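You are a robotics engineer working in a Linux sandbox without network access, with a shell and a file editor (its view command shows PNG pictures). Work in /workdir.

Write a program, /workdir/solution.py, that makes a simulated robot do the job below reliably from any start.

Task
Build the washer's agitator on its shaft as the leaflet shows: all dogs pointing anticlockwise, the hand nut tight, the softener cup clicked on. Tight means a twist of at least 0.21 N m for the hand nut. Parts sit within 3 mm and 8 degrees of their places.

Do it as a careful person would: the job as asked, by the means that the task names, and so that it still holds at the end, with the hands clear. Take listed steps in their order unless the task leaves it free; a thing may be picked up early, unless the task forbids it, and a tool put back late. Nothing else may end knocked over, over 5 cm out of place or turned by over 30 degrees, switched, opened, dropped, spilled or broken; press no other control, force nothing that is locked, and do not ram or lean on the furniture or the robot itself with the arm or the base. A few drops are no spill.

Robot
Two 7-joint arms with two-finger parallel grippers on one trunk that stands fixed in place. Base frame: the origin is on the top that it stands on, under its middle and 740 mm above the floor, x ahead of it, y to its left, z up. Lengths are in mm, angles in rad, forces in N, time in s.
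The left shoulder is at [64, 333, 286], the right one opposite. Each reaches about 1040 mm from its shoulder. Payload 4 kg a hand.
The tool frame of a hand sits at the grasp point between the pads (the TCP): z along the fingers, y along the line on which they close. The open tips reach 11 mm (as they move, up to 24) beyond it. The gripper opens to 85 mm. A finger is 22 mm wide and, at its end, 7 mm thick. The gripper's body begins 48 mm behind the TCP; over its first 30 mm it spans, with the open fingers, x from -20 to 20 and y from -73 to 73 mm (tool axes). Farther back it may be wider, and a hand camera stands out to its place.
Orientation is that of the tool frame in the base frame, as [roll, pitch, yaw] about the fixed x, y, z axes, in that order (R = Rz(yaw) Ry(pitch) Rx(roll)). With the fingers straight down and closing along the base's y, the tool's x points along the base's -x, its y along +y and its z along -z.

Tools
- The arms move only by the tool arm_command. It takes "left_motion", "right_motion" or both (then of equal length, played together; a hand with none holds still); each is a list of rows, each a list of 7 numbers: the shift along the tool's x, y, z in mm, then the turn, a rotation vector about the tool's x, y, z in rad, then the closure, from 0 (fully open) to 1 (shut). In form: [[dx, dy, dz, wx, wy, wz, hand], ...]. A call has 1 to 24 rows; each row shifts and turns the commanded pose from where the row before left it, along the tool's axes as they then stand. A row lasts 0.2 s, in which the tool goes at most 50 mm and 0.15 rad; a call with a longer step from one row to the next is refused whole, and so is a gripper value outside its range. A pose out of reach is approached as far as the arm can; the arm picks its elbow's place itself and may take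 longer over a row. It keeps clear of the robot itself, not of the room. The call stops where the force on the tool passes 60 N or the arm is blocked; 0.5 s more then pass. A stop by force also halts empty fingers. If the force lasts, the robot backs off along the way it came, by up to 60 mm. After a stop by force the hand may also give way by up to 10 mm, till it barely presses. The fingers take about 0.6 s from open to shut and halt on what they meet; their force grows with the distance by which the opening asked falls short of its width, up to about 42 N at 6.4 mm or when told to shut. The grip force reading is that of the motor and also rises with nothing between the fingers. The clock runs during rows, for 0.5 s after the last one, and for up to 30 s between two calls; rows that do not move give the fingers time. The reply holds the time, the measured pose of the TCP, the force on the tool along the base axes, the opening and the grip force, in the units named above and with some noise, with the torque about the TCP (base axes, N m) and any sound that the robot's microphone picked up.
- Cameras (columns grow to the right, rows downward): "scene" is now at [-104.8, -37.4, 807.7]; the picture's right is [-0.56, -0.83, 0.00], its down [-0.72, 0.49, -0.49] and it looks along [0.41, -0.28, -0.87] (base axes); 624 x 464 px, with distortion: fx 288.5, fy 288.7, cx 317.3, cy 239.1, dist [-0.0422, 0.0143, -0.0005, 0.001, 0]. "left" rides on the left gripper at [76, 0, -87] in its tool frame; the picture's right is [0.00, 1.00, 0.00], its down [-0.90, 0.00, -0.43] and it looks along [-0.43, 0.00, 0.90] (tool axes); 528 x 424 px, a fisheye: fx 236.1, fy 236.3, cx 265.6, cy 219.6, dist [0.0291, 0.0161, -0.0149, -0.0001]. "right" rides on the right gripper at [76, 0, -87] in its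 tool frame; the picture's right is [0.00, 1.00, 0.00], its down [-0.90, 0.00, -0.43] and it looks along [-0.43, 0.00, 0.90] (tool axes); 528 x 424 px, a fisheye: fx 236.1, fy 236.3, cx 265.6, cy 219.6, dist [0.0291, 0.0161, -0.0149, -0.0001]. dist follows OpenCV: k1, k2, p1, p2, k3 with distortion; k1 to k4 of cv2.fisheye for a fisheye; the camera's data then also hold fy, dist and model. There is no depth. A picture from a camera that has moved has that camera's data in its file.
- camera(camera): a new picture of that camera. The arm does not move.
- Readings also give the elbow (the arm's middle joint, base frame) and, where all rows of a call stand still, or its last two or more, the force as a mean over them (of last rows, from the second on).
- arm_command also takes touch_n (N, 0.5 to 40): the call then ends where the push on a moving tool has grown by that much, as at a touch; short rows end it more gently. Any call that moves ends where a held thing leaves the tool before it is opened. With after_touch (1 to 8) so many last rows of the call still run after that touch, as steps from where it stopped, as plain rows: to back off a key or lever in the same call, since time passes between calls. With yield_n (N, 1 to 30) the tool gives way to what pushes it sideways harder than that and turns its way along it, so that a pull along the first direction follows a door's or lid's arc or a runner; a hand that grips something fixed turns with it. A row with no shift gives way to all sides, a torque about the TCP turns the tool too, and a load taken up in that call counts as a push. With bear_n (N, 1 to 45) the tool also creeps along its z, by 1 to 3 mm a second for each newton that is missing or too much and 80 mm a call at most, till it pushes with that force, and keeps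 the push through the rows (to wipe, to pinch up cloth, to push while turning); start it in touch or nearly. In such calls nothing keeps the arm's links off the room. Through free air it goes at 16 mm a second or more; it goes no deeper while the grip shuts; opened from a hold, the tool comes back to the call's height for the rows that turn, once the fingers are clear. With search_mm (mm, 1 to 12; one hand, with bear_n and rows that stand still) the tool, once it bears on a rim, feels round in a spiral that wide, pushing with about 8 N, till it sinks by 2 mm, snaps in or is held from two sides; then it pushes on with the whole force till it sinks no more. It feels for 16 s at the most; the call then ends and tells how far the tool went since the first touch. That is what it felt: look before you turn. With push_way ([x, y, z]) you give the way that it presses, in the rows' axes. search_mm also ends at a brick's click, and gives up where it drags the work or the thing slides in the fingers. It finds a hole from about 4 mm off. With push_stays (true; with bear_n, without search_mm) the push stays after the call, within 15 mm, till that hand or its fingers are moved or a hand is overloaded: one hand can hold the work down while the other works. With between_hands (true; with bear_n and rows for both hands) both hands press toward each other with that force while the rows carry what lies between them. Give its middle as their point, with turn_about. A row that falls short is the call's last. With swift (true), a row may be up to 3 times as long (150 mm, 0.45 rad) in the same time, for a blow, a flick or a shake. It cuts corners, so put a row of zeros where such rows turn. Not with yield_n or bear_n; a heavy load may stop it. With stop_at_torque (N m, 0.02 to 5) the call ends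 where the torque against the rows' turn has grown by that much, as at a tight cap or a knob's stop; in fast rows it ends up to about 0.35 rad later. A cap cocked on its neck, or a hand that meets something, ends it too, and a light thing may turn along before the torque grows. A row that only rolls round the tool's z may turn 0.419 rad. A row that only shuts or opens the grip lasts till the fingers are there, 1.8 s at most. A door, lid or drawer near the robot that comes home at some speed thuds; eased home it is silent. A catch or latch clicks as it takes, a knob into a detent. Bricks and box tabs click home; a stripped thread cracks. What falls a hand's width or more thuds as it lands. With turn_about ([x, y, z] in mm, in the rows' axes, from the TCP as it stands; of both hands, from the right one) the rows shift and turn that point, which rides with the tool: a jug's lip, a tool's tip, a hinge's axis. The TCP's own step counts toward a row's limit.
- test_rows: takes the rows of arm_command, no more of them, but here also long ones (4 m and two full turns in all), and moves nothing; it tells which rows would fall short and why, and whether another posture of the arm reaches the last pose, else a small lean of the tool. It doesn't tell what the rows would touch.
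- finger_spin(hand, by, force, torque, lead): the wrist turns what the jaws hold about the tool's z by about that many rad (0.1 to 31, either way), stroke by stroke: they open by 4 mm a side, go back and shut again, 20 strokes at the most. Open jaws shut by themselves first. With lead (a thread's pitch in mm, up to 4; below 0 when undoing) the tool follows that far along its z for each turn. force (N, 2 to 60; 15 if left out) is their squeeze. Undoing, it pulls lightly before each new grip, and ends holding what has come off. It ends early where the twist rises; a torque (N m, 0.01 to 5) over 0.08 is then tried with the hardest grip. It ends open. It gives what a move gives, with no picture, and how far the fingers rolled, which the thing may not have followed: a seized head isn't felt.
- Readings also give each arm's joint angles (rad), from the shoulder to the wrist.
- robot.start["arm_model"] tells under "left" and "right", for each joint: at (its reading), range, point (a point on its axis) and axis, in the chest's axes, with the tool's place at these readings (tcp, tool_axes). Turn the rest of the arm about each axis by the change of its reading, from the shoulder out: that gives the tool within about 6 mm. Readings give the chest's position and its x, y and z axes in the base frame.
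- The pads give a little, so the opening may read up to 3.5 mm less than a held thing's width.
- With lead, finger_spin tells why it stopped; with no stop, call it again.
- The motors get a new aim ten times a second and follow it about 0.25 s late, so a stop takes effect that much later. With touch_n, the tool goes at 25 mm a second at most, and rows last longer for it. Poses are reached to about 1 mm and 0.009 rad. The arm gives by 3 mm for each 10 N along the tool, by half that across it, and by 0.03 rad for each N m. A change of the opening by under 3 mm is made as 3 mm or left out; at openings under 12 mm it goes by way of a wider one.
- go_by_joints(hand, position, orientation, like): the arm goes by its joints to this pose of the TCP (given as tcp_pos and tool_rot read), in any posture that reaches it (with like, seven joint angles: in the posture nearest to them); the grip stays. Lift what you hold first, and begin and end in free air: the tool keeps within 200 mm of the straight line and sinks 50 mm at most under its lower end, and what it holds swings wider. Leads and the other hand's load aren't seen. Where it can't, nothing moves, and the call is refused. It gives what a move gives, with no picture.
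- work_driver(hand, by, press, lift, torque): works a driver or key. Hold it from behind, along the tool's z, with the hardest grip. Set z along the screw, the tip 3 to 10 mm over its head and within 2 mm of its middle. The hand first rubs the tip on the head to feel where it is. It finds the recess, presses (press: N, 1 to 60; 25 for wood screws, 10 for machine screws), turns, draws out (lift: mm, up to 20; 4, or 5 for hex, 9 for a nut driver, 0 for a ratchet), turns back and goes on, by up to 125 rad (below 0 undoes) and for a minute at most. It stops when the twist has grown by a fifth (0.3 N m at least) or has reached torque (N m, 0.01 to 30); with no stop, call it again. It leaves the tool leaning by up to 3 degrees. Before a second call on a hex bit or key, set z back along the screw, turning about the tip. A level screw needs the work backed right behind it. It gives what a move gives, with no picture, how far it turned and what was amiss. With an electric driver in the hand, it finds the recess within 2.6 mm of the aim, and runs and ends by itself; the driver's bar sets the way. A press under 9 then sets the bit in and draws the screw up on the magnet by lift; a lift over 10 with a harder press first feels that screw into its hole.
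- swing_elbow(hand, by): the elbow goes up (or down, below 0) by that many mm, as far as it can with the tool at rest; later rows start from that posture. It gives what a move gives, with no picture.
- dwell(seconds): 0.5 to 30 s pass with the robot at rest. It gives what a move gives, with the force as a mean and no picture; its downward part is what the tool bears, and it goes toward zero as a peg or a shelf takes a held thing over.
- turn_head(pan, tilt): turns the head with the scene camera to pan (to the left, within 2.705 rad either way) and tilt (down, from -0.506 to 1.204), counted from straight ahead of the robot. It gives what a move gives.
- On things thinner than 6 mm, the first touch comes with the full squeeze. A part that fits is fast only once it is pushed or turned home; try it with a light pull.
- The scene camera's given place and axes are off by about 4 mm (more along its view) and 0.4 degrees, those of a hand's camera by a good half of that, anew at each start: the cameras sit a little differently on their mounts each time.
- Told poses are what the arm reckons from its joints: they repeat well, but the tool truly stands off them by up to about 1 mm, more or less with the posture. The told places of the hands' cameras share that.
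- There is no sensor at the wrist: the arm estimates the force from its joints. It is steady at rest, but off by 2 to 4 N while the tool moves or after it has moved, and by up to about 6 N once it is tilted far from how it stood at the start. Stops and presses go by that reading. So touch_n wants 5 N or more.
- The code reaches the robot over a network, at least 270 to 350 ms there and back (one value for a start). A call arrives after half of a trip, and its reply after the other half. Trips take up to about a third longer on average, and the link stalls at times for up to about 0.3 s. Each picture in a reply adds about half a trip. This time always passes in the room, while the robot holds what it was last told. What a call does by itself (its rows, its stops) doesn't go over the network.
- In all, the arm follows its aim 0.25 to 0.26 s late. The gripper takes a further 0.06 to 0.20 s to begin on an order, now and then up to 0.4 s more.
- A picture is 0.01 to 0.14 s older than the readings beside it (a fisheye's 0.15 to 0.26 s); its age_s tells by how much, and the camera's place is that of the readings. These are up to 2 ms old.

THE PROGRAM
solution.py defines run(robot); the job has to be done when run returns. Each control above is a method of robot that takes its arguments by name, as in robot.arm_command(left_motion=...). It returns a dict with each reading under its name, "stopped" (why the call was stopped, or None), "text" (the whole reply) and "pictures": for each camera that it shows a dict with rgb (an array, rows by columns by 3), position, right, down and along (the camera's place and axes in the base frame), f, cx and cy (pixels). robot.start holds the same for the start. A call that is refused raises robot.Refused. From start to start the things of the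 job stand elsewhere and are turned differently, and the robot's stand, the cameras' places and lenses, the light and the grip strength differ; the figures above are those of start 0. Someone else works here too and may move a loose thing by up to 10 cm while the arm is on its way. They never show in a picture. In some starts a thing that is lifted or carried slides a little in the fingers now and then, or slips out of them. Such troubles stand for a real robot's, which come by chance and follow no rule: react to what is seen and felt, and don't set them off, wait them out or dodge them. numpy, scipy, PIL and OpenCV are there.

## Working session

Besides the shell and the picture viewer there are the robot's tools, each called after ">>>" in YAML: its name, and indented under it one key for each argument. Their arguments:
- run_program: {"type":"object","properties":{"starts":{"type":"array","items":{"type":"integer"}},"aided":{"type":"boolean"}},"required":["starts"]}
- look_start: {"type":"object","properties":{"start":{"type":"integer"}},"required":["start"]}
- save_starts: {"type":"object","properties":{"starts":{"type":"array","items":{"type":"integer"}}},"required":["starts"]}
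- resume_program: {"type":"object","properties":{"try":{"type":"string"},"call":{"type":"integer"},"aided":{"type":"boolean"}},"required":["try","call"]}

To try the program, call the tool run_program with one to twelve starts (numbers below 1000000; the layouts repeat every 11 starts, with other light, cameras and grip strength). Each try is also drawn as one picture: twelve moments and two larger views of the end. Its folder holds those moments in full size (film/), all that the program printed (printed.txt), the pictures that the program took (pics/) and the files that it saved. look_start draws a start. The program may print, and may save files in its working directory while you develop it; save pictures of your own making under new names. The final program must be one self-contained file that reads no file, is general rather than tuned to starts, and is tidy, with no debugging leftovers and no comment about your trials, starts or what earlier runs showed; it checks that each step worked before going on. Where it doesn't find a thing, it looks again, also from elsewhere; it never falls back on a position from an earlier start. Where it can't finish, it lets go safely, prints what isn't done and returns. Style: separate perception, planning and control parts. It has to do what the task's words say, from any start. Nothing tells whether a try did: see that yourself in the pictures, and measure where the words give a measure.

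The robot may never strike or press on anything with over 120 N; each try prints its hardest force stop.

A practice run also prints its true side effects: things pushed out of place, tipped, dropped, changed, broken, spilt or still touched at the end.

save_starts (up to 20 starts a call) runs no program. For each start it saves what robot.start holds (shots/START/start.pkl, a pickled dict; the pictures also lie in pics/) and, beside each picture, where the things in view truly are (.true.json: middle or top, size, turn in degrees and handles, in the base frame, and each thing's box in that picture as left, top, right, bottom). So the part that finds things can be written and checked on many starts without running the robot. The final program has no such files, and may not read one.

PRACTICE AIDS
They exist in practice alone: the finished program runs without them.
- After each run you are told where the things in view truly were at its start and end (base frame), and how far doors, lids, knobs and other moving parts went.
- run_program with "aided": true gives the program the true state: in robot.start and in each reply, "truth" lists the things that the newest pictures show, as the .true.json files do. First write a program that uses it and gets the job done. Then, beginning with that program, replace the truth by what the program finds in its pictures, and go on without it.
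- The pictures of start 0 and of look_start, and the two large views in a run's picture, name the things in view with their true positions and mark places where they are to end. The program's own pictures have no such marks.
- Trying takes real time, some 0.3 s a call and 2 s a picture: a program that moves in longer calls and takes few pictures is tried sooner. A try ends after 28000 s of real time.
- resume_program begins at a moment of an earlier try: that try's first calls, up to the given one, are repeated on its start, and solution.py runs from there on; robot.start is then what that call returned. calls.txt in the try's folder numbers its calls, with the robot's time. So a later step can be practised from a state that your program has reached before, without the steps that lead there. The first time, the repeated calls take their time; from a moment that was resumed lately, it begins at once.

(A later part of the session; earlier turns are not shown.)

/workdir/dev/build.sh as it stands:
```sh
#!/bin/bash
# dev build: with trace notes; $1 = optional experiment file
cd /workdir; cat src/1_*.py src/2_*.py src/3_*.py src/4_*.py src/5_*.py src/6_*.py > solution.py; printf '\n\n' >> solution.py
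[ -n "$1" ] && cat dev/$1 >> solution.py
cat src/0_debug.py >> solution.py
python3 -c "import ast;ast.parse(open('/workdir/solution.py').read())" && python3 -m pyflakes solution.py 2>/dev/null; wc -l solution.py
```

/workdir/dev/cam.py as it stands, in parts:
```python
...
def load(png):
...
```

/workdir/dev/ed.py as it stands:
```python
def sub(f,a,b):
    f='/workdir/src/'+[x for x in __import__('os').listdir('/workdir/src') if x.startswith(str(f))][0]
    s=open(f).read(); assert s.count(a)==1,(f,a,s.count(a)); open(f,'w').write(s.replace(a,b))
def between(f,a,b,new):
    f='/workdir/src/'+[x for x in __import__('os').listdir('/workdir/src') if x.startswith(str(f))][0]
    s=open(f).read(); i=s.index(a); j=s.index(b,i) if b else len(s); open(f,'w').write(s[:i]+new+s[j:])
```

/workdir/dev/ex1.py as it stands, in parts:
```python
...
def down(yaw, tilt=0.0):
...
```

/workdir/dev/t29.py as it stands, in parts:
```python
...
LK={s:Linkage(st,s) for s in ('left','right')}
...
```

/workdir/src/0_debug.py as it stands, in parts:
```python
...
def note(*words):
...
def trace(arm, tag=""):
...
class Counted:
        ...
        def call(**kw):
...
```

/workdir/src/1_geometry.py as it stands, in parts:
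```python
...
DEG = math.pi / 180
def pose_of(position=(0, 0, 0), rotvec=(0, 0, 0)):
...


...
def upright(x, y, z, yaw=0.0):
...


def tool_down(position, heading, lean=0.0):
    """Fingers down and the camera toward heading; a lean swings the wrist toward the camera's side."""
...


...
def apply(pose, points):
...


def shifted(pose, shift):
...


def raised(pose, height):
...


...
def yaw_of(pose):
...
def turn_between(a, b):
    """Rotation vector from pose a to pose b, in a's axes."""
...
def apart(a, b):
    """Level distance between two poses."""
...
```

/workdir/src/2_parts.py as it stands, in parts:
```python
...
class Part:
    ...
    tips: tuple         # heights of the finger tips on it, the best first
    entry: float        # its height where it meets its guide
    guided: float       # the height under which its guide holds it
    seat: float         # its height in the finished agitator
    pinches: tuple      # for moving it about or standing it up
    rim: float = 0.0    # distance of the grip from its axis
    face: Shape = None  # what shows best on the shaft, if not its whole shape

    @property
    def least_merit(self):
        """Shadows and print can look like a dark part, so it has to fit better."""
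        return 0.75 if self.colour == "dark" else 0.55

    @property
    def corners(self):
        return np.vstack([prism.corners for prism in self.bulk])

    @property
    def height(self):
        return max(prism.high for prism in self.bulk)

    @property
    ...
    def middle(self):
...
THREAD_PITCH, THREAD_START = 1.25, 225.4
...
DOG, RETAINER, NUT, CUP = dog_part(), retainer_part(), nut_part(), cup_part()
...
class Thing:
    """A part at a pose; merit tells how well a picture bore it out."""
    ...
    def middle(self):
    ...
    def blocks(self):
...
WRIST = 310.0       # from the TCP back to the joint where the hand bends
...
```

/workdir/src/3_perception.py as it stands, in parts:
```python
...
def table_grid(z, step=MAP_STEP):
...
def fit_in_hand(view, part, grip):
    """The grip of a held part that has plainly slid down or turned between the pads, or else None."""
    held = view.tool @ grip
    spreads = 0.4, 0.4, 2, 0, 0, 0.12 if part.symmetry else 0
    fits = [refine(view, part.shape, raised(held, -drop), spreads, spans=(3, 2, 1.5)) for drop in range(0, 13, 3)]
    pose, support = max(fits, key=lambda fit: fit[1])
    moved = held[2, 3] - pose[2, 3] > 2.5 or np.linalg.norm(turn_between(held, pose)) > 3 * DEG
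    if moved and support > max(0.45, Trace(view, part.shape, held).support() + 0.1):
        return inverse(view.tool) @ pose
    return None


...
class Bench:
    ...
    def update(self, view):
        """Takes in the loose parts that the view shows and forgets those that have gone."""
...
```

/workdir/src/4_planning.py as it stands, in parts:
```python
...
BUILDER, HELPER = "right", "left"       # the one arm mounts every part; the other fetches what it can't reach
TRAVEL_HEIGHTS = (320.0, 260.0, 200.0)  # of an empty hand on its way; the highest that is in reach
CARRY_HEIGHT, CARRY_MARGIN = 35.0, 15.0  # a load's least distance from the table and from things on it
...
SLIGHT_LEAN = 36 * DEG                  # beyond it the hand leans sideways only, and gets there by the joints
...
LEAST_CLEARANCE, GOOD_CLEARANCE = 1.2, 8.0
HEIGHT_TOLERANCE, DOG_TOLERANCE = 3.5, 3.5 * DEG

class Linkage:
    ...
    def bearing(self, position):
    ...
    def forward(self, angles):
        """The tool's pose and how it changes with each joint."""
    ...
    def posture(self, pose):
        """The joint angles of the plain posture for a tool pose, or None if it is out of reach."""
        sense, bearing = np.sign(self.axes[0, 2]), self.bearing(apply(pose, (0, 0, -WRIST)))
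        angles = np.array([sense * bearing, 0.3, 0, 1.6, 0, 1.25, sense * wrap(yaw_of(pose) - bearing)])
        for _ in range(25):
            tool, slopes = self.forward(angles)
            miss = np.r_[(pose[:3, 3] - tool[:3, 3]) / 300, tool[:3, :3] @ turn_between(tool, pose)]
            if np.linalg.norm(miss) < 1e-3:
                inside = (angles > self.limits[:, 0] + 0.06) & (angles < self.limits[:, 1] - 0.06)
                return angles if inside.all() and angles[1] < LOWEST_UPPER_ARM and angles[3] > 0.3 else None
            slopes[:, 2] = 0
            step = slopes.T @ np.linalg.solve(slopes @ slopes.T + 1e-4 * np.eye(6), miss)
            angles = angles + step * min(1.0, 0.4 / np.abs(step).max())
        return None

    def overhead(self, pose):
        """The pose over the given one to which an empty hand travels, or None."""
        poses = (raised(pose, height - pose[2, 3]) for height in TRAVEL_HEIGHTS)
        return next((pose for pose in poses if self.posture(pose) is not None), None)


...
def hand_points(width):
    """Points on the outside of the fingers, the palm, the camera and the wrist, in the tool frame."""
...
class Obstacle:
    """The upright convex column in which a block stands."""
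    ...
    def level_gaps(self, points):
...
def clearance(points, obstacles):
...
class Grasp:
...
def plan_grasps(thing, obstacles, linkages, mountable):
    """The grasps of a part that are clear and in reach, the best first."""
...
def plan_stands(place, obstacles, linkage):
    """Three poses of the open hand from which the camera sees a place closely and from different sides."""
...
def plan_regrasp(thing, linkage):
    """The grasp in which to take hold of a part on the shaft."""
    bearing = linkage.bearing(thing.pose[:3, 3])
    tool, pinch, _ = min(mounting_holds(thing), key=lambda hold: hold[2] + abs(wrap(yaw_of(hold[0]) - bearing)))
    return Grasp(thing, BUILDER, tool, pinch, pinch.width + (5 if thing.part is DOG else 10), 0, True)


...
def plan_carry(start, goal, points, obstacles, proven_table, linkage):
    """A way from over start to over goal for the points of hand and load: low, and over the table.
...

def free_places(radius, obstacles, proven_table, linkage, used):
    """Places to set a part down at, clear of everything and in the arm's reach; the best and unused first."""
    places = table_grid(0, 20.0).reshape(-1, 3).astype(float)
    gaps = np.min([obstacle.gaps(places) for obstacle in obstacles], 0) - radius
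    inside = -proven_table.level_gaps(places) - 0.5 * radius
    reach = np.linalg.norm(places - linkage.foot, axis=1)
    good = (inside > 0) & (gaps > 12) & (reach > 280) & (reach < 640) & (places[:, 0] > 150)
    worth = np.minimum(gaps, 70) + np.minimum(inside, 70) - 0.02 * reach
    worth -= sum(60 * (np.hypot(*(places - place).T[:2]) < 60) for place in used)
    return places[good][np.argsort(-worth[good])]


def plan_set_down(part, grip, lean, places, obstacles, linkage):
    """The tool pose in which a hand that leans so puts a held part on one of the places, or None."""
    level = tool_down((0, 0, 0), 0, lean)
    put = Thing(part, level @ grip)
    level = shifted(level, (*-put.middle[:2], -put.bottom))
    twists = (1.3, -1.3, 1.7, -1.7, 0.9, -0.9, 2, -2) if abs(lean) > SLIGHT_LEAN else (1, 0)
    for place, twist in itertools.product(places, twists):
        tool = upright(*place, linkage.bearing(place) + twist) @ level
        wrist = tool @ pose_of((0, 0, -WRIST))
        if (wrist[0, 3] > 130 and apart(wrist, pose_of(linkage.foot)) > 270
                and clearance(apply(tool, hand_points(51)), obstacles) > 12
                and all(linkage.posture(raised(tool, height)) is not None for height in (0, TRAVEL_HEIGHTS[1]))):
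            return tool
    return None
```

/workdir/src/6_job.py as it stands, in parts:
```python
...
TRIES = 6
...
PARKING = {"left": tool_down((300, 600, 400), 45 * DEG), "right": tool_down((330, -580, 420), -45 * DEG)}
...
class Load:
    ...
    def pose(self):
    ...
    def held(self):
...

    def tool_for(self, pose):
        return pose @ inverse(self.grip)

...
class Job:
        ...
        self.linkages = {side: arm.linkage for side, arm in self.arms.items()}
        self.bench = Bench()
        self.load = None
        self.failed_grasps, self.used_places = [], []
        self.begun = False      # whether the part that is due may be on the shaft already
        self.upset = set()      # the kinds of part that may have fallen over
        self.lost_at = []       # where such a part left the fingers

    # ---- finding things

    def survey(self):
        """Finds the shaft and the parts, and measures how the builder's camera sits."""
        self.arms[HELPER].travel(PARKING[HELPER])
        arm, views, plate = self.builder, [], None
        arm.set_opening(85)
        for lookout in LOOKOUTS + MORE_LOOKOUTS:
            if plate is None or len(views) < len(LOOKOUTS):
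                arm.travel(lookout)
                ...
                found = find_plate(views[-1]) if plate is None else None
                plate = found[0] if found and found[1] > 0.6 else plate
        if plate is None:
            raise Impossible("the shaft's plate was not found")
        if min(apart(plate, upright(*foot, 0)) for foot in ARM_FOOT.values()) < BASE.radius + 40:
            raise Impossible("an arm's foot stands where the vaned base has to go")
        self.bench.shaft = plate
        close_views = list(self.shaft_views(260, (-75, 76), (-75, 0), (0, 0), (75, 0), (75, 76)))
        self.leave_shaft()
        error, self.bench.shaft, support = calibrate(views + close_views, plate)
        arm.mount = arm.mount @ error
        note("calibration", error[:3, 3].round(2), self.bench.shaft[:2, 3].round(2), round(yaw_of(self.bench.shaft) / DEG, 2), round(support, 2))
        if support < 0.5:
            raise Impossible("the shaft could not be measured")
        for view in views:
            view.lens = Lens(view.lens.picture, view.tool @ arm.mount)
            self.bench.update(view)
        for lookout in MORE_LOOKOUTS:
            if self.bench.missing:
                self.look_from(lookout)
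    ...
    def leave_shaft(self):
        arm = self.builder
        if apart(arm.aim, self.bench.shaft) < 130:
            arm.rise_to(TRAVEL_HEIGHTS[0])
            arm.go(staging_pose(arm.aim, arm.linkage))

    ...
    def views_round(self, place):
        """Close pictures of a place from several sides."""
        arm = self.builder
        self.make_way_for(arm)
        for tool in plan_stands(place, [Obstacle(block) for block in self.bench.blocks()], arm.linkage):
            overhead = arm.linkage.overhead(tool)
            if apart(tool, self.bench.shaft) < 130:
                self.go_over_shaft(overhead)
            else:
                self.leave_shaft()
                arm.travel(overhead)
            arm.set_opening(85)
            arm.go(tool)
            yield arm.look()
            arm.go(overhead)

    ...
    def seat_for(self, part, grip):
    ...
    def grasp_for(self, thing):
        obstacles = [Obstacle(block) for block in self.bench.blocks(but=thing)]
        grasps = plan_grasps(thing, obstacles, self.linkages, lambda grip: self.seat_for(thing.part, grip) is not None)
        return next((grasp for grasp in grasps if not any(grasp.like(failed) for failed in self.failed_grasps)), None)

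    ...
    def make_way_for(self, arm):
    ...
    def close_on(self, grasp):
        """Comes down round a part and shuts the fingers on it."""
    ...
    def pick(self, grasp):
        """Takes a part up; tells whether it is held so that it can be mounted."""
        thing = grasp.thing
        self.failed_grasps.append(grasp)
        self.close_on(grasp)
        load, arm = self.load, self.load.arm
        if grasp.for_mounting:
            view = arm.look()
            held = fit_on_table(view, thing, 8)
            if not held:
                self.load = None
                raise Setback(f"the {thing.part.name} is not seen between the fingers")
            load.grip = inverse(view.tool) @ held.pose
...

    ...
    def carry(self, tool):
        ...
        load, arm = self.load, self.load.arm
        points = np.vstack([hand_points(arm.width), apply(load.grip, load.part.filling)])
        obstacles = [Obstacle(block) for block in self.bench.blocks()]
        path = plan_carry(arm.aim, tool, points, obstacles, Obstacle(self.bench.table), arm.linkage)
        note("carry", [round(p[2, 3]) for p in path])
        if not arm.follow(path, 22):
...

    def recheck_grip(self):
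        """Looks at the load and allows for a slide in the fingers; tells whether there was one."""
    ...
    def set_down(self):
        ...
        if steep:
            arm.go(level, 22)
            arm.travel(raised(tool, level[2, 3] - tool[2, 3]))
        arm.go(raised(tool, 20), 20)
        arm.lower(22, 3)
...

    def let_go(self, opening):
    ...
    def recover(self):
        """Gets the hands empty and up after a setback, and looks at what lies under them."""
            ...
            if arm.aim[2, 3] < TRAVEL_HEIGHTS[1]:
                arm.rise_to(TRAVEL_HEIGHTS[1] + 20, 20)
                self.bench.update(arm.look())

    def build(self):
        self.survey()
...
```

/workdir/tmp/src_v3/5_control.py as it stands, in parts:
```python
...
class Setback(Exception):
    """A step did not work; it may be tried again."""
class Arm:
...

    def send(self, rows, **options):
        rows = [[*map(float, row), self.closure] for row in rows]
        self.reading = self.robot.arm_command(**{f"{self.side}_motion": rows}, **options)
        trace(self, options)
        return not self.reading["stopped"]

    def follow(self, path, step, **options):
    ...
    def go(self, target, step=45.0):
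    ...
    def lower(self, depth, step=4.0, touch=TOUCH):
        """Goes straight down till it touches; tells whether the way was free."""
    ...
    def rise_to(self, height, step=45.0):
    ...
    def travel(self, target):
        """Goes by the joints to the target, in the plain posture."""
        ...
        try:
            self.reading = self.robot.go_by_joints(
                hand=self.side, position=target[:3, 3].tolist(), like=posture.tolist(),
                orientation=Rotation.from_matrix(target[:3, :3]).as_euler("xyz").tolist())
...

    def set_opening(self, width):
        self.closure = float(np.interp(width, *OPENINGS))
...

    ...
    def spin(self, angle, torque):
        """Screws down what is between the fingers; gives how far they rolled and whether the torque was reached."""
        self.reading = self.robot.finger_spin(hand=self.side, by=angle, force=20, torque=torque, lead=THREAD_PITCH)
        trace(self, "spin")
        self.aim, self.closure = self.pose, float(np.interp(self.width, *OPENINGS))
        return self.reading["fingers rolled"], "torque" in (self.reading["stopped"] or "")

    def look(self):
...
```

View /workdir/tmp/a.png

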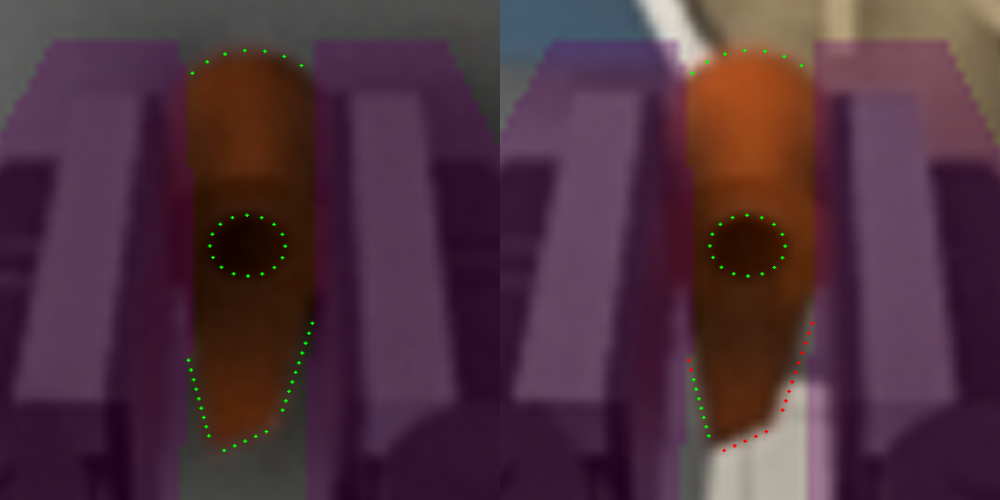

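```bash
cd /workdir; rm -rf tmp/src_v4; cp -r src tmp/src_v4; cat > tmp/e1.py <<'E'
exec(open('/workdir/dev/ed.py').read())
sub(4,'HEIGHT_TOLERANCE, DOG_TOLERANCE = 3.5, 3.5 * DEG','HEIGHT_TOLERANCE, DOG_TOLERANCE = 3.5, 6 * DEG')
sub(3,'''    moved = held[2, 3] - pose[2, 3] > 2.5 or np.linalg.norm(turn_between(held, pose)) > 3 * DEG
''','''    turned = np.linalg.norm(turn_between(held, pose)) > (6 if part is DOG else 3) * DEG
    moved = turned or held[2, 3] - pose[2, 3] > 2.5
''')
sub(4,'''    def overhead(self, pose):''','''    def sweep(self, start, goal):
        """The tool's poses while the joints go evenly from one pose's posture to another's; None if there is none."""
        ends = [self.posture(pose) for pose in (start, goal)]
        if any(end is None for end in ends):
            return None
        return [self.forward(angles)[0] for angles in np.linspace(*ends, 12)]

    def overhead(self, pose):''')
between(4,'def free_places(','def plan_set_down(','''def free_places(load, obstacles, proven_table, linkage, used):
    """Places to set a load down at, clear of everything and in the arm's reach; the best and unused first."""
    places, radius = table_grid(0, 20.0).reshape(-1, 3).astype(float), load.part.radius
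    gaps = np.min([obstacle.gaps(places) for obstacle in obstacles], 0) - radius
    inside = -proven_table.level_gaps(places) - 0.5 * radius
    reach = np.linalg.norm(places - linkage.foot, axis=1)
    good = (inside > 0) & (gaps > 12) & (reach > 280) & (reach < 640) & (places[:, 0] > 150)
    worth = np.minimum(gaps, 60) + np.minimum(inside, 120) - 0.08 * np.hypot(*(places - load.middle).T[:2])
    worth -= sum(60 * (np.hypot(*(places - place).T[:2]) < 40) for place in used)
    return places[good][np.argsort(-worth[good])]


''')
between(4,'''    return None

''' if False else 'def plan_set_down(',None,'''def plan_set_down(part, grip, lean, places, obstacles, linkage):
    """The tool pose in which a hand that leans so puts a held part on one of the places, or None."""
    level = tool_down((0, 0, 0), 0, lean)
    put = Thing(part, level @ grip)
    level = shifted(level, (*-put.middle[:2], -put.bottom))
    twists = (1.3, -1.3, 1.7, -1.7, 0.9, -0.9, 2, -2) if abs(lean) > SLIGHT_LEAN else (1, 0)
    for place, twist in itertools.product(places, twists):
        tool = upright(*place, linkage.bearing(place) + twist) @ level
        wrist = tool @ pose_of((0, 0, -WRIST))
        if (wrist[0, 3] > 130 and apart(wrist, pose_of(linkage.foot)) > 270
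                and clearance(apply(tool, hand_points(51)), obstacles) > 12
                and all(linkage.posture(raised(tool, height)) is not None for height in (0, TRAVEL_HEIGHTS[1]))):
            return tool
    return None


def leaning_height(tool, points, obstacles, linkage):
    """The least height at which the points of hand and load are clear while the hand leans over as in tool."""
    for height in np.arange(100, TRAVEL_HEIGHTS[1], 40):
        poses = linkage.sweep(tool_down((*tool[:2, 3], height), yaw_of(tool)), raised(tool, height - tool[2, 3]))
        swept = poses and np.vstack([apply(pose, points) for pose in poses])
        if poses and min(swept[:, 2].min(), clearance(swept, obstacles)) > CARRY_HEIGHT:
            return height
    return TRAVEL_HEIGHTS[1]
''')
sub(4,'''    return Grasp(thing, BUILDER, tool, pinch, pinch.width + (5 if thing.part is DOG else 10), 0, True)''',
'''    return Grasp(thing, BUILDER, tool, pinch, pinch.width + (5 if thing.part is DOG else 10), 0, False)''')
sub(6,'''    def tool_for(self, pose):''','''    @property
    def points(self):
        """Points on the hand and throughout the part, in the tool frame."""
        return np.vstack([hand_points(self.arm.width), apply(self.grip, self.part.filling)])

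    def tool_for(self, pose):''')
sub(6,'''        points = np.vstack([hand_points(arm.width), apply(load.grip, load.part.filling)])
        obstacles = [Obstacle(block) for block in self.bench.blocks()]
        path = plan_carry(arm.aim, tool, points, obstacles, Obstacle(self.bench.table), arm.linkage)
''','''        path = plan_carry(arm.aim, tool, load.points, self.obstacles(), Obstacle(self.bench.table), arm.linkage)
''')
sub(6,'''    # ---- finding things
''','''    def obstacles(self, but=None):
        return [Obstacle(block) for block in self.bench.blocks(but)]

    # ---- finding things
''')
sub(6,'plan_stands(place, [Obstacle(block) for block in self.bench.blocks()], arm.linkage)','plan_stands(place, self.obstacles(), arm.linkage)')
sub(6,'''        obstacles = [Obstacle(block) for block in self.bench.blocks(but=thing)]
        grasps = plan_grasps(thing, obstacles, self.linkages, lambda grip: self.seat_for(thing.part, grip) is not None)
''','''        grasps = plan_grasps(thing, self.obstacles(but=thing), self.linkages,
                             lambda grip: self.seat_for(thing.part, grip) is not None)
''')
sub(6,'''        load, arm = self.load, self.load.arm
        obstacles = [Obstacle(block) for block in self.bench.blocks()]
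        places = free_places(load.part.radius, obstacles, Obstacle(self.bench.table), self.builder.linkage, self.used_places)
''','''        load, arm, obstacles = self.load, self.load.arm, self.obstacles()
        places = free_places(Thing(load.part, load.pose), obstacles, Obstacle(self.bench.table),
                             self.builder.linkage, self.used_places)
''')
sub(6,'''            arm.go(level, 22)
            arm.travel(raised(tool, level[2, 3] - tool[2, 3]))
''','''            height = leaning_height(tool, load.points, obstacles, arm.linkage)
            note("lean at", height)
            arm.go(raised(level, height - level[2, 3]), 22)
            arm.travel(raised(tool, height - tool[2, 3]))
''')
sub(6,'''        self.close_on(grasp)

    def find_on_shaft''','''        self.close_on(grasp)
        self.recheck_grip()

    def find_on_shaft''')
E
python3 tmp/e1.py; dev/build.sh; cat dev/t29.py | head -60
```

```text
1985 solution.py
from lib import *
st=pickle.load(open('/workdir/shots/8/start.pkl','rb'))
LK={s:Linkage(st,s) for s in ('left','right')}
b=Bench(); b.shaft=upright(200,-250,0,0); b.mounted=[Thing(p,upright(200,-250,p.seat)) for p in (BASE,RING,AUGER,CAM)]
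b.places_seen=[np.array(p) for p in ([400,200,0],[400,-500,0],[120,200,0])]
obs=[Obstacle(x) for x in b.blocks()]
def lying(part,x,y,yaw,tip,roll=0,z=0):
    t=Thing(part,upright(0,0,0,yaw*DEG)@pose_of(rotvec=(0,tip*DEG,0))@upright(0,0,0,roll*DEG)); t.pose=shifted(t.pose,(x-t.middle[0],y-t.middle[1],z-t.bottom)); return t
if __name__=='__main__':
  for nm,t in [('mast',lying(DOG,68,-62,179,0)),('plate',lying(DOG,234,-115,99,0)),('A',lying(DOG,300,0,30,90,-9.8)),('B',lying(DOG,300,0,30,-90,14.5)),('Aback',lying(DOG,300,0,230,90,-9.8)),('Amast',lying(DOG,94,6,-33,90,-9.8)),('Aplate',lying(DOG,305,-145,230,90,-9.8,12)),('Bedge',lying(DOG,338,-200,0,-90,14.5)),('ud',lying(DOG,300,0,30,180)),('nutside',lying(NUT,345,-173,100,90)),('nutmast',lying(NUT,82,-74,100,0)),('nutud',lying(NUT,345,-173,100,180)),('retud',lying(RETAINER,342,0,100,180)),('camud',lying(CAM,342,0,100,180)),('cupside',lying(CUP,342,0,100,90)),('base',lying(BASE,342,80,100,116)),('aug',lying(AUGER,30,130,0,0))]:
    t0=time.time(); g=next(plan_grasps(t,obs,LK,lambda g:True),None); S=[s[:3,3].round().tolist() for s in plan_stands(t.middle,obs,LK['right'])]
    if g is None: print(nm,None,S); continue
    grip=inverse(g.tool)@t.pose; ll,tl=righting_lean(grip,g.pinch,lean_of(g.tool)); t1=time.time()
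    sd=plan_set_down(t.part,grip,ll,free_places(t.part.radius,obs,Obstacle(b.table),LK['right'],[]),obs,LK[g.side])
    print(nm,g.side,'hd',round(yaw_of(g.tool)/DEG),'lean',round(lean_of(g.tool)/DEG),'z',g.tool[2,3].round(1),'w',g.pinch.width,g.opening,g.pinch.underside,'cost',round(g.cost,1),'pinch',apply(grip,g.pinch.point).round(1),'last',round(ll/DEG),round(tl/DEG),'place',sd is not None and sd[:3,3].round(),round(t1-t0,1),round(time.time()-t1,1),len(S))
```

```bash
cd /workdir/dev; python3 - <<'E'
s=open('t29.py').read()
s=s.replace("free_places(t.part.radius,obs","free_places(t,obs").replace("len(S))","len(S),'h',sd is not None and leaning_height(sd,np.vstack([hand_points(28),apply(grip,t.part.filling)]),obs,LK[g.side]))")
open('t29.py','w').write(s)
E
python3 t29.py | cut -c1-230
```

```text
mast left hd -91 lean 20 z 25.2 w 13 25 (0, 0, -1) cost 61.8 pinch [-8.   0.  20.1] last 20 0 place [237. -41.  25.] 1.7 0.0 3 h 100.0
plate right hd 9 lean 0 z 38.0 w 13 25 (0, 0, -1) cost 13.9 pinch [-0.  0. 29.] last 0 0 place [227. -34.  38.] 0.1 0.0 3 h 100.0
A right hd -60 lean 30 z 25.0 w 18 30 (-0.97, 0.25, 0) cost 101.9 pinch [ 4.  -0.  19.6] last -67 59 place [289.  -9.  20.] 0.4 0.0 3 h 140.0
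B right hd -150 lean 10 z 23.7 w 27.5 39.5 (0, 0, -1) cost 50.7 pinch [-4.   0.  18.9] last -67 13 place [285.  -7.  21.] 1.3 0.0 3 h 100.0
Aback right hd 140 lean 30 z 25.0 w 18 30 (-0.97, 0.25, 0) cost 101.4 pinch [ 4.  -0.  19.6] last -67 59 place [289.  -9.  20.] 0.5 0.0 3 h 140.0
Amast None [[123.0, 13.0, 120.0], [157.0, -24.0, 120.0], [102.0, 86.0, 120.0]]
Aplate right hd 140 lean 0 z 37.4 w 18 30 (-0.97, 0.25, 0) cost 120.1 pinch [ 0.   0.  19.4] last -67 89 place [267. -43.  26.] 0.4 0.0 3 h 100.0
Bedge right hd 0 lean 0 z 22.1 w 27.5 39.5 (-0.97, 0.25, 0) cost 72.6 pinch [-8.   0.  16.4] last 0 0 place [267. -33.  22.] 1.0 0.0 3 h 100.0
ud right hd -142 lean 10 z 23.7 w 27.5 39.5 (-0.97, 0.25, 0) cost 74.3 pinch [-4.   0.  15.6] last -67 13 place [281.  -5.  18.] 1.7 0.0 3 h 100.0
nutside right hd 10 lean 0 z 31.4 w 17 32 None cost 67.5 pinch [-4.   0.  15.4] last 0 0 place [269. -36.  31.] 1.1 0.0 3 h 100.0
nutmast left hd -90 lean 10 z 24.9 w 31 46 (0, 0, -1) cost 50.8 pinch [ 0.   0.  14.7] last 10 0 place [233. -40.  25.] 3.4 0.0 3 h 100.0
nutud right hd 0 lean 20 z 24.2 w 31 46 (0, 0, -1) cost 90.3 pinch [-0.  -0.  18.8] last -67 93 place [285. -43.  24.] 2.1 0.0 3 h 100.0
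retud right hd 60 lean 30 z 19.2 w 75.5 85 (0, 0, -1) cost 82.4 pinch [-0.  -0.   5.7] last -67 83 place [261.  -4.  41.] 3.7 0.0 3 h 140.0
camud None [[361.0, 23.0, 120.0], [327.0, 26.0, 120.0], [370.0, -11.0, 120.0]]
cupside right hd 100 lean 10 z 64.3 w 36 52 (0, 0, -1) cost 44.8 pinch [-4.   0.  14.2] last -67 13 place [252.  -2. 106.] 0.1 0.0 3 h 220.0
base right hd 100 lean 30 z 54.2 w 43 66 (0, 0, -1) cost 49.4 pinch [ 0.   0.  13.3] last -67 19 place [243.  47. 181.] 0.3 0.0 3 h 260.0
aug right hd 90 lean 0 z 100.4 w 4.5 20.0 (0, 0, -1) cost 0.0 pinch [  0.  -44.7  16.4] last 0 0 place [289.  42. 100.] 0.1 0.0 3 h 140.0
```

```bash
cd /workdir; cat > tmp/e2.py <<'E'
exec(open('/workdir/dev/ed.py').read())
sub(5,'''    def send(self, rows, **options):
        rows = [[*map(float, row), self.closure] for row in rows]
        self.reading = self.robot.arm_command(**{f"{self.side}_motion": rows}, **options)
        trace(self, options)
        return not self.reading["stopped"]
''','''    def call(self, control, **arguments):
        """Uses one of the robot's controls; tells whether it ran to its end."""
        try:
            self.reading = getattr(self.robot, control)(**arguments)
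        except self.robot.Refused as refusal:
            raise Setback(f"{control} was refused: {refusal}") from refusal
        trace(self, {k: v for k, v in arguments.items() if k in ("touch_n", "bear_n")} if control == "arm_command" else control)
        return not self.reading["stopped"]

    def send(self, rows, **options):
        rows = [[*map(float, row), self.closure] for row in rows]
        return self.call("arm_command", **{f"{self.side}_motion": rows}, **options)
''')
between(5,'''        try:
            self.reading = self.robot.go_by_joints(''','''    def set_opening''','''        if not self.call("go_by_joints", hand=self.side, position=target[:3, 3].tolist(), like=posture.tolist(),
                         orientation=Rotation.from_matrix(target[:3, :3]).as_euler("xyz").tolist()):
            self.aim = self.pose
            raise Setback("the arm was stopped on its way")
        self.aim = target

''')
sub(5,'''        self.reading = self.robot.finger_spin(hand=self.side, by=angle, force=20, torque=torque, lead=THREAD_PITCH)
        trace(self, "spin")
''','''        self.call("finger_spin", hand=self.side, by=angle, force=20, torque=torque, lead=THREAD_PITCH)
''')
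sub(6,'''        if apart(arm.aim, self.bench.shaft) < 130:
            arm.rise_to(TRAVEL_HEIGHTS[0])''','''        if self.bench.shaft is not None and apart(arm.aim, self.bench.shaft) < 130:
            arm.rise_to(TRAVEL_HEIGHTS[0])''')
sub(6,'''                arm.rise_to(TRAVEL_HEIGHTS[1] + 20, 20)
                self.bench.update(arm.look())
''','''                arm.rise_to(TRAVEL_HEIGHTS[1] + 20, 20)
                arm.set_opening(85)
                self.bench.update(arm.look())
''')
between(6,'''        self.leave_shaft()


def run(robot):''',None,'''
    def stand_back(self):
        """Leaves the hands empty and clear of the work. A load that has no better place goes straight down."""
        for _ in range(TRIES):
            try:
                self.recover()
                self.leave_shaft()
                self.builder.travel(PARKING[BUILDER])
                return self.make_way_for(self.builder)
            except (Setback, Impossible):
                if self.load and self.load.held:
                    self.load.arm.lower(self.load.pose[2, 3])
                    self.let_go(min(self.load.pinch.width + 10, 85))


def run(robot):
    job = Job(robot)
    try:
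        job.build()
        print("The agitator is built.")
    except (Impossible, Setback) as reason:
        print(f"Stopped: {reason}. Not mounted: {', '.join(part.name for part in job.bench.due)}.")
    finally:
        job.stand_back()
''')
E
python3 tmp/e2.py; dev/build.sh
```

```text
2000 solution.py
```

>>> run_program:
  starts: [46,47,49,50,51,52,54]

```text
start 46: the program ran to its end; ended at 1633 s after 781 calls; force stops 0; side effects: none; picture: runs/036_start46/film.png
truly, at the start (base frame, mm): vaned base middle [196.0, -531.0, 83.0], turned -179.0 degrees; thrust ring middle [377.0, -250.0, 4.0], turned 72.0 degrees; spiral auger middle [242.0, 17.0, 47.0], turned 91.0 degrees; drive cam middle [407.0, -9.0, 12.0], turned 87.0 degrees; agitator dog middle [390.0, -125.0, 9.0], turned -91.0 degrees; agitator dog middle [317.0, -77.0, 9.0], turned 88.0 degrees; agitator dog middle [25.0, -208.0, 9.0], turned 118.0 degrees; agitator dog middle [358.0, 93.0, 9.0], turned 139.0 degrees; dog retainer middle [367.0, -479.0, 8.0], turned -154.0 degrees; hand nut middle [410.0, -346.0, 9.0], turned -134.0 degrees; softener cup middle [140.0, 195.0, 48.0], turned 142.0 degrees
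truly, at the end (base frame, mm): vaned base middle [200.0, -250.0, 95.0], turned -90.0 degrees; thrust ring middle [201.0, -250.0, 93.0], turned 92.0 degrees; spiral auger middle [201.0, -250.0, 144.0], turned 62.0 degrees; drive cam middle [201.0, -250.0, 189.0], turned 90.0 degrees; agitator dog middle [207.0, -280.0, 192.0], turned -86.0 degrees; agitator dog middle [193.0, -218.0, 192.0], turned 92.0 degrees; agitator dog middle [25.0, -208.0, 9.0], turned 118.0 degrees; agitator dog middle [169.0, -256.0, 192.0], turned -179.0 degrees; dog retainer middle [367.0, -479.0, 8.0], turned -154.0 degrees; hand nut middle [410.0, -346.0, 9.0], turned -134.0 degrees; softener cup middle [140.0, 195.0, 48.0], turned 142.0 degrees
Trying again: the fingers did not close on the dog.
Trying again: the dog is not seen in its seat.
Trying again: the fingers did not close on the dog.
Trying again: the dog was not found where it can be taken.
Stopped: the dog was not found where it can be taken. Not mounted: dog, retainer, hand nut, softener cup.
calls 781

start 47: the program ran to its end; ended at 959 s after 441 calls; force stops 0; side effects: none; picture: runs/036_start47/film.png
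truly, at the start (base frame, mm): vaned base middle [165.0, -662.0, 83.0], turned 125.0 degrees; thrust ring middle [410.0, -284.0, 4.0], turned 130.0 degrees; spiral auger middle [143.0, -9.0, 47.0], turned 75.0 degrees; drive cam middle [375.0, -30.0, 12.0], turned -21.0 degrees; agitator dog middle [420.0, 94.0, 9.0], turned -39.0 degrees; agitator dog middle [341.0, 123.0, 9.0], turned 106.0 degrees; agitator dog middle [249.0, -42.0, 9.0], turned 9.0 degrees; agitator dog middle [392.0, 185.0, 9.0], turned -180.0 degrees; dog retainer middle [387.0, -425.0, 8.0], turned 17.0 degrees; hand nut middle [390.0, -169.0, 9.0], turned -172.0 degrees; softener cup middle [8.0, 138.0, 48.0], turned 0.0 degrees
truly, at the end (base frame, mm): vaned base middle [200.0, -250.0, 95.0], turned -90.0 degrees; thrust ring middle [200.0, -249.0, 93.0], turned 141.0 degrees; spiral auger middle [200.0, -250.0, 144.0], turned 32.0 degrees; drive cam middle [199.0, -250.0, 189.0], turned 0.0 degrees; agitator dog middle [207.0, -282.0, 192.0], turned -94.0 degrees; agitator dog middle [169.0, -257.0, 192.0], turned -179.0 degrees; agitator dog middle [231.0, -242.0, 192.0], turned 1.0 degrees; agitator dog middle [192.0, -219.0, 192.0], turned 90.0 degrees; dog retainer middle [200.0, -250.0, 209.0], turned 73.0 degrees; hand nut middle [200.0, -250.0, 226.0], turned 156.0 degrees; softener cup middle [200.0, -250.0, 232.0], turned -60.0 degrees
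Trying again: the part slipped out of the fingers.
The agitator is built.
calls 441

start 49: the program ran to its end; ended at 870 s after 387 calls; force stops 0; side effects: none; picture: runs/036_start49/film.png
truly, at the start (base frame, mm): vaned base middle [205.0, -593.0, 83.0], turned -146.0 degrees; thrust ring middle [360.0, -354.0, 4.0], turned 2.0 degrees; spiral auger middle [130.0, -38.0, 47.0], turned 87.0 degrees; drive cam middle [361.0, -70.0, 12.0], turned -74.0 degrees; agitator dog middle [320.0, 158.0, 9.0], turned -22.0 degrees; agitator dog middle [233.0, -72.0, 9.0], turned 1.0 degrees; agitator dog middle [368.0, -267.0, 9.0], turned 170.0 degrees; agitator dog middle [234.0, -115.0, 9.0], turned 99.0 degrees; dog retainer middle [428.0, -520.0, 8.0], turned 14.0 degrees; hand nut middle [402.0, -169.0, 9.0], turned -39.0 degrees; softener cup middle [165.0, 180.0, 48.0], turned -9.0 degrees
truly, at the end (base frame, mm): vaned base middle [200.0, -250.0, 95.0], turned -89.0 degrees; thrust ring middle [200.0, -250.0, 93.0], turned 34.0 degrees; spiral auger middle [200.0, -250.0, 144.0], turned 43.0 degrees; drive cam middle [200.0, -250.0, 189.0], turned -91.0 degrees; agitator dog middle [207.0, -281.0, 192.0], turned -91.0 degrees; agitator dog middle [232.0, -244.0, 192.0], turned 0.0 degrees; agitator dog middle [194.0, -219.0, 192.0], turned 90.0 degrees; agitator dog middle [169.0, -256.0, 192.0], turned -180.0 degrees; dog retainer middle [200.0, -250.0, 209.0], turned 74.0 degrees; hand nut middle [200.0, -250.0, 226.0], turned -71.0 degrees; softener cup middle [200.0, -250.0, 232.0], turned -54.0 degrees
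The agitator is built.
calls 387

start 50: the program ran to its end; ended at 905 s after 399 calls; force stops 0; side effects: none; picture: runs/036_start50/film.png
truly, at the start (base frame, mm): vaned base middle [197.0, -617.0, 83.0], turned -38.0 degrees; thrust ring middle [399.0, -327.0, 4.0], turned 79.0 degrees; spiral auger middle [60.0, 146.0, 47.0], turned 24.0 degrees; drive cam middle [312.0, -41.0, 12.0], turned -152.0 degrees; agitator dog middle [393.0, -179.0, 9.0], turned -138.0 degrees; agitator dog middle [406.0, -39.0, 9.0], turned -32.0 degrees; agitator dog middle [379.0, -224.0, 9.0], turned 121.0 degrees; agitator dog middle [318.0, 133.0, 9.0], turned -94.0 degrees; dog retainer middle [406.0, -446.0, 8.0], turned -12.0 degrees; hand nut middle [82.0, -74.0, 9.0], turned -141.0 degrees; softener cup middle [221.0, 105.0, 48.0], turned -10.0 degrees
truly, at the end (base frame, mm): vaned base middle [201.0, -251.0, 95.0], turned 90.0 degrees; spiral auger middle [200.0, -251.0, 144.0], turned -36.0 degrees; hand nut middle [200.0, -250.0, 226.0], turned -119.0 degrees; softener cup middle [200.0, -251.0, 232.0], turned -55.0 degrees
The agitator is built.
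calls 399

start 51: the program ran to its end; ended at 1197 s after 548 calls; force stops 0; side effects: none; picture: runs/036_start51/film.png
truly, at the start (base frame, mm): vaned base middle [182.0, -548.0, 83.0], turned 146.0 degrees; thrust ring middle [391.0, -313.0, 4.0], turned 47.0 degrees; spiral auger middle [193.0, 15.0, 47.0], turned 82.0 degrees; drive cam middle [408.0, 29.0, 12.0], turned -17.0 degrees; agitator dog middle [358.0, -75.0, 9.0], turned -13.0 degrees; agitator dog middle [355.0, 164.0, 9.0], turned 73.0 degrees; agitator dog middle [209.0, 170.0, 9.0], turned 32.0 degrees; agitator dog middle [393.0, 227.0, 9.0], turned 38.0 degrees; dog retainer middle [396.0, -447.0, 8.0], turned 124.0 degrees; hand nut middle [314.0, 41.0, 9.0], turned 133.0 degrees; softener cup middle [114.0, 170.0, 48.0], turned -19.0 degrees
truly, at the end (base frame, mm): vaned base middle [200.0, -250.0, 95.0], turned -91.0 degrees; thrust ring middle [200.0, -250.0, 93.0], turned 139.0 degrees; spiral auger middle [200.0, -250.0, 144.0], turned 38.0 degrees; drive cam middle [200.0, -250.0, 189.0], turned 0.0 degrees; agitator dog middle [207.0, -281.0, 192.0], turned -89.0 degrees; agitator dog middle [192.0, -219.0, 192.0], turned 94.0 degrees; agitator dog middle [168.0, -258.0, 192.0], turned -180.0 degrees; agitator dog middle [231.0, -244.0, 192.0], turned 1.0 degrees; dog retainer middle [200.0, -250.0, 209.0], turned 166.0 degrees; hand nut middle [200.0, -250.0, 226.0], turned 64.0 degrees; softener cup middle [200.0, -250.0, 232.0], turned -64.0 degrees
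Trying again: the part slipped out of the fingers.
Trying again: the part slipped out of the fingers.
Trying again: the dog is not seen in its seat.
The agitator is built.
calls 548

start 52: the program ran to its end; ended at 3165 s after 1300 calls; force stops 0; side effects: none; picture: runs/036_start52/film.png
truly, at the start (base frame, mm): vaned base middle [206.0, -544.0, 83.0], turned 99.0 degrees; thrust ring middle [394.0, -278.0, 4.0], turned 162.0 degrees; spiral auger middle [193.0, -77.0, 47.0], turned -73.0 degrees; drive cam middle [357.0, -29.0, 12.0], turned 16.0 degrees; agitator dog middle [396.0, -152.0, 9.0], turned -62.0 degrees; agitator dog middle [334.0, 75.0, 9.0], turned -130.0 degrees; agitator dog middle [311.0, 136.0, 9.0], turned -63.0 degrees; agitator dog middle [68.0, -62.0, 9.0], turned 179.0 degrees; dog retainer middle [395.0, -461.0, 8.0], turned -153.0 degrees; hand nut middle [402.0, 168.0, 9.0], turned 115.0 degrees; softener cup middle [122.0, 194.0, 48.0], turned 62.0 degrees
truly, at the end (base frame, mm): vaned base middle [200.0, -250.0, 95.0], turned -175.0 degrees; spiral auger middle [200.0, -249.0, 144.0], turned -117.0 degrees; drive cam middle [200.0, -251.0, 189.0], turned 0.0 degrees; agitator dog middle [208.0, -282.0, 192.0], turned -90.0 degrees; agitator dog middle [193.0, -219.0, 192.0], turned 93.0 degrees; agitator dog middle [232.0, -244.0, 192.0], turned -2.0 degrees; agitator dog middle [68.0, -62.0, 9.0], turned 179.0 degrees; dog retainer middle [395.0, -461.0, 8.0], turned -153.0 degrees; hand nut middle [402.0, 168.0, 9.0], turned 115.0 degrees; softener cup middle [122.0, 194.0, 48.0], turned 62.0 degrees
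Trying again: the dog was not where it had been seen.
Trying again: the dog was not where it had been seen.
Trying again: the dog was not where it had been seen.
Trying again: the dog was not where it had been seen.
Trying again: the dog was not where it had been seen.
DEV LIMIT
calls 1302

start 54: the program ran to its end; ended at 755 s after 387 calls; force stops 0; side effects: none; picture: runs/036_start54/film.png
truly, at the start (base frame, mm): vaned base middle [188.0, -579.0, 83.0], turned 164.0 degrees; thrust ring middle [395.0, -275.0, 4.0], turned 166.0 degrees; spiral auger middle [140.0, -3.0, 47.0], turned 89.0 degrees; drive cam middle [363.0, -62.0, 12.0], turned 166.0 degrees; agitator dog middle [359.0, 147.0, 9.0], turned 24.0 degrees; agitator dog middle [261.0, 37.0, 9.0], turned 40.0 degrees; agitator dog middle [282.0, 158.0, 9.0], turned 56.0 degrees; agitator dog middle [206.0, -101.0, 9.0], turned 94.0 degrees; dog retainer middle [403.0, -519.0, 8.0], turned -129.0 degrees; hand nut middle [272.0, -56.0, 9.0], turned -70.0 degrees; softener cup middle [121.0, 194.0, 48.0], turned 163.0 degrees
truly, at the end (base frame, mm): vaned base middle [200.0, -250.0, 95.0], turned -90.0 degrees; thrust ring middle [200.0, -250.0, 93.0], turned -169.0 degrees; spiral auger middle [200.0, -251.0, 144.0], turned 46.0 degrees; drive cam middle [199.0, -249.0, 189.0], turned 180.0 degrees; agitator dog middle [317.0, -217.0, 17.0], turned -112.0 degrees; agitator dog middle [206.0, -281.0, 192.0], turned -89.0 degrees; agitator dog middle [231.0, -242.0, 192.0], turned 0.0 degrees; agitator dog middle [192.0, -218.0, 192.0], turned 91.0 degrees; dog retainer middle [403.0, -519.0, 8.0], turned -129.0 degrees; hand nut middle [272.0, -56.0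, 9.0], turned -70.0 degrees; softener cup middle [121.0, 194.0, 48.0], turned 163.0 degrees
Trying again: the part slipped out of the fingers.
Stopped: the dog was not found where it can be taken. Not mounted: dog, retainer, hand nut, softener cup.
calls 387
```

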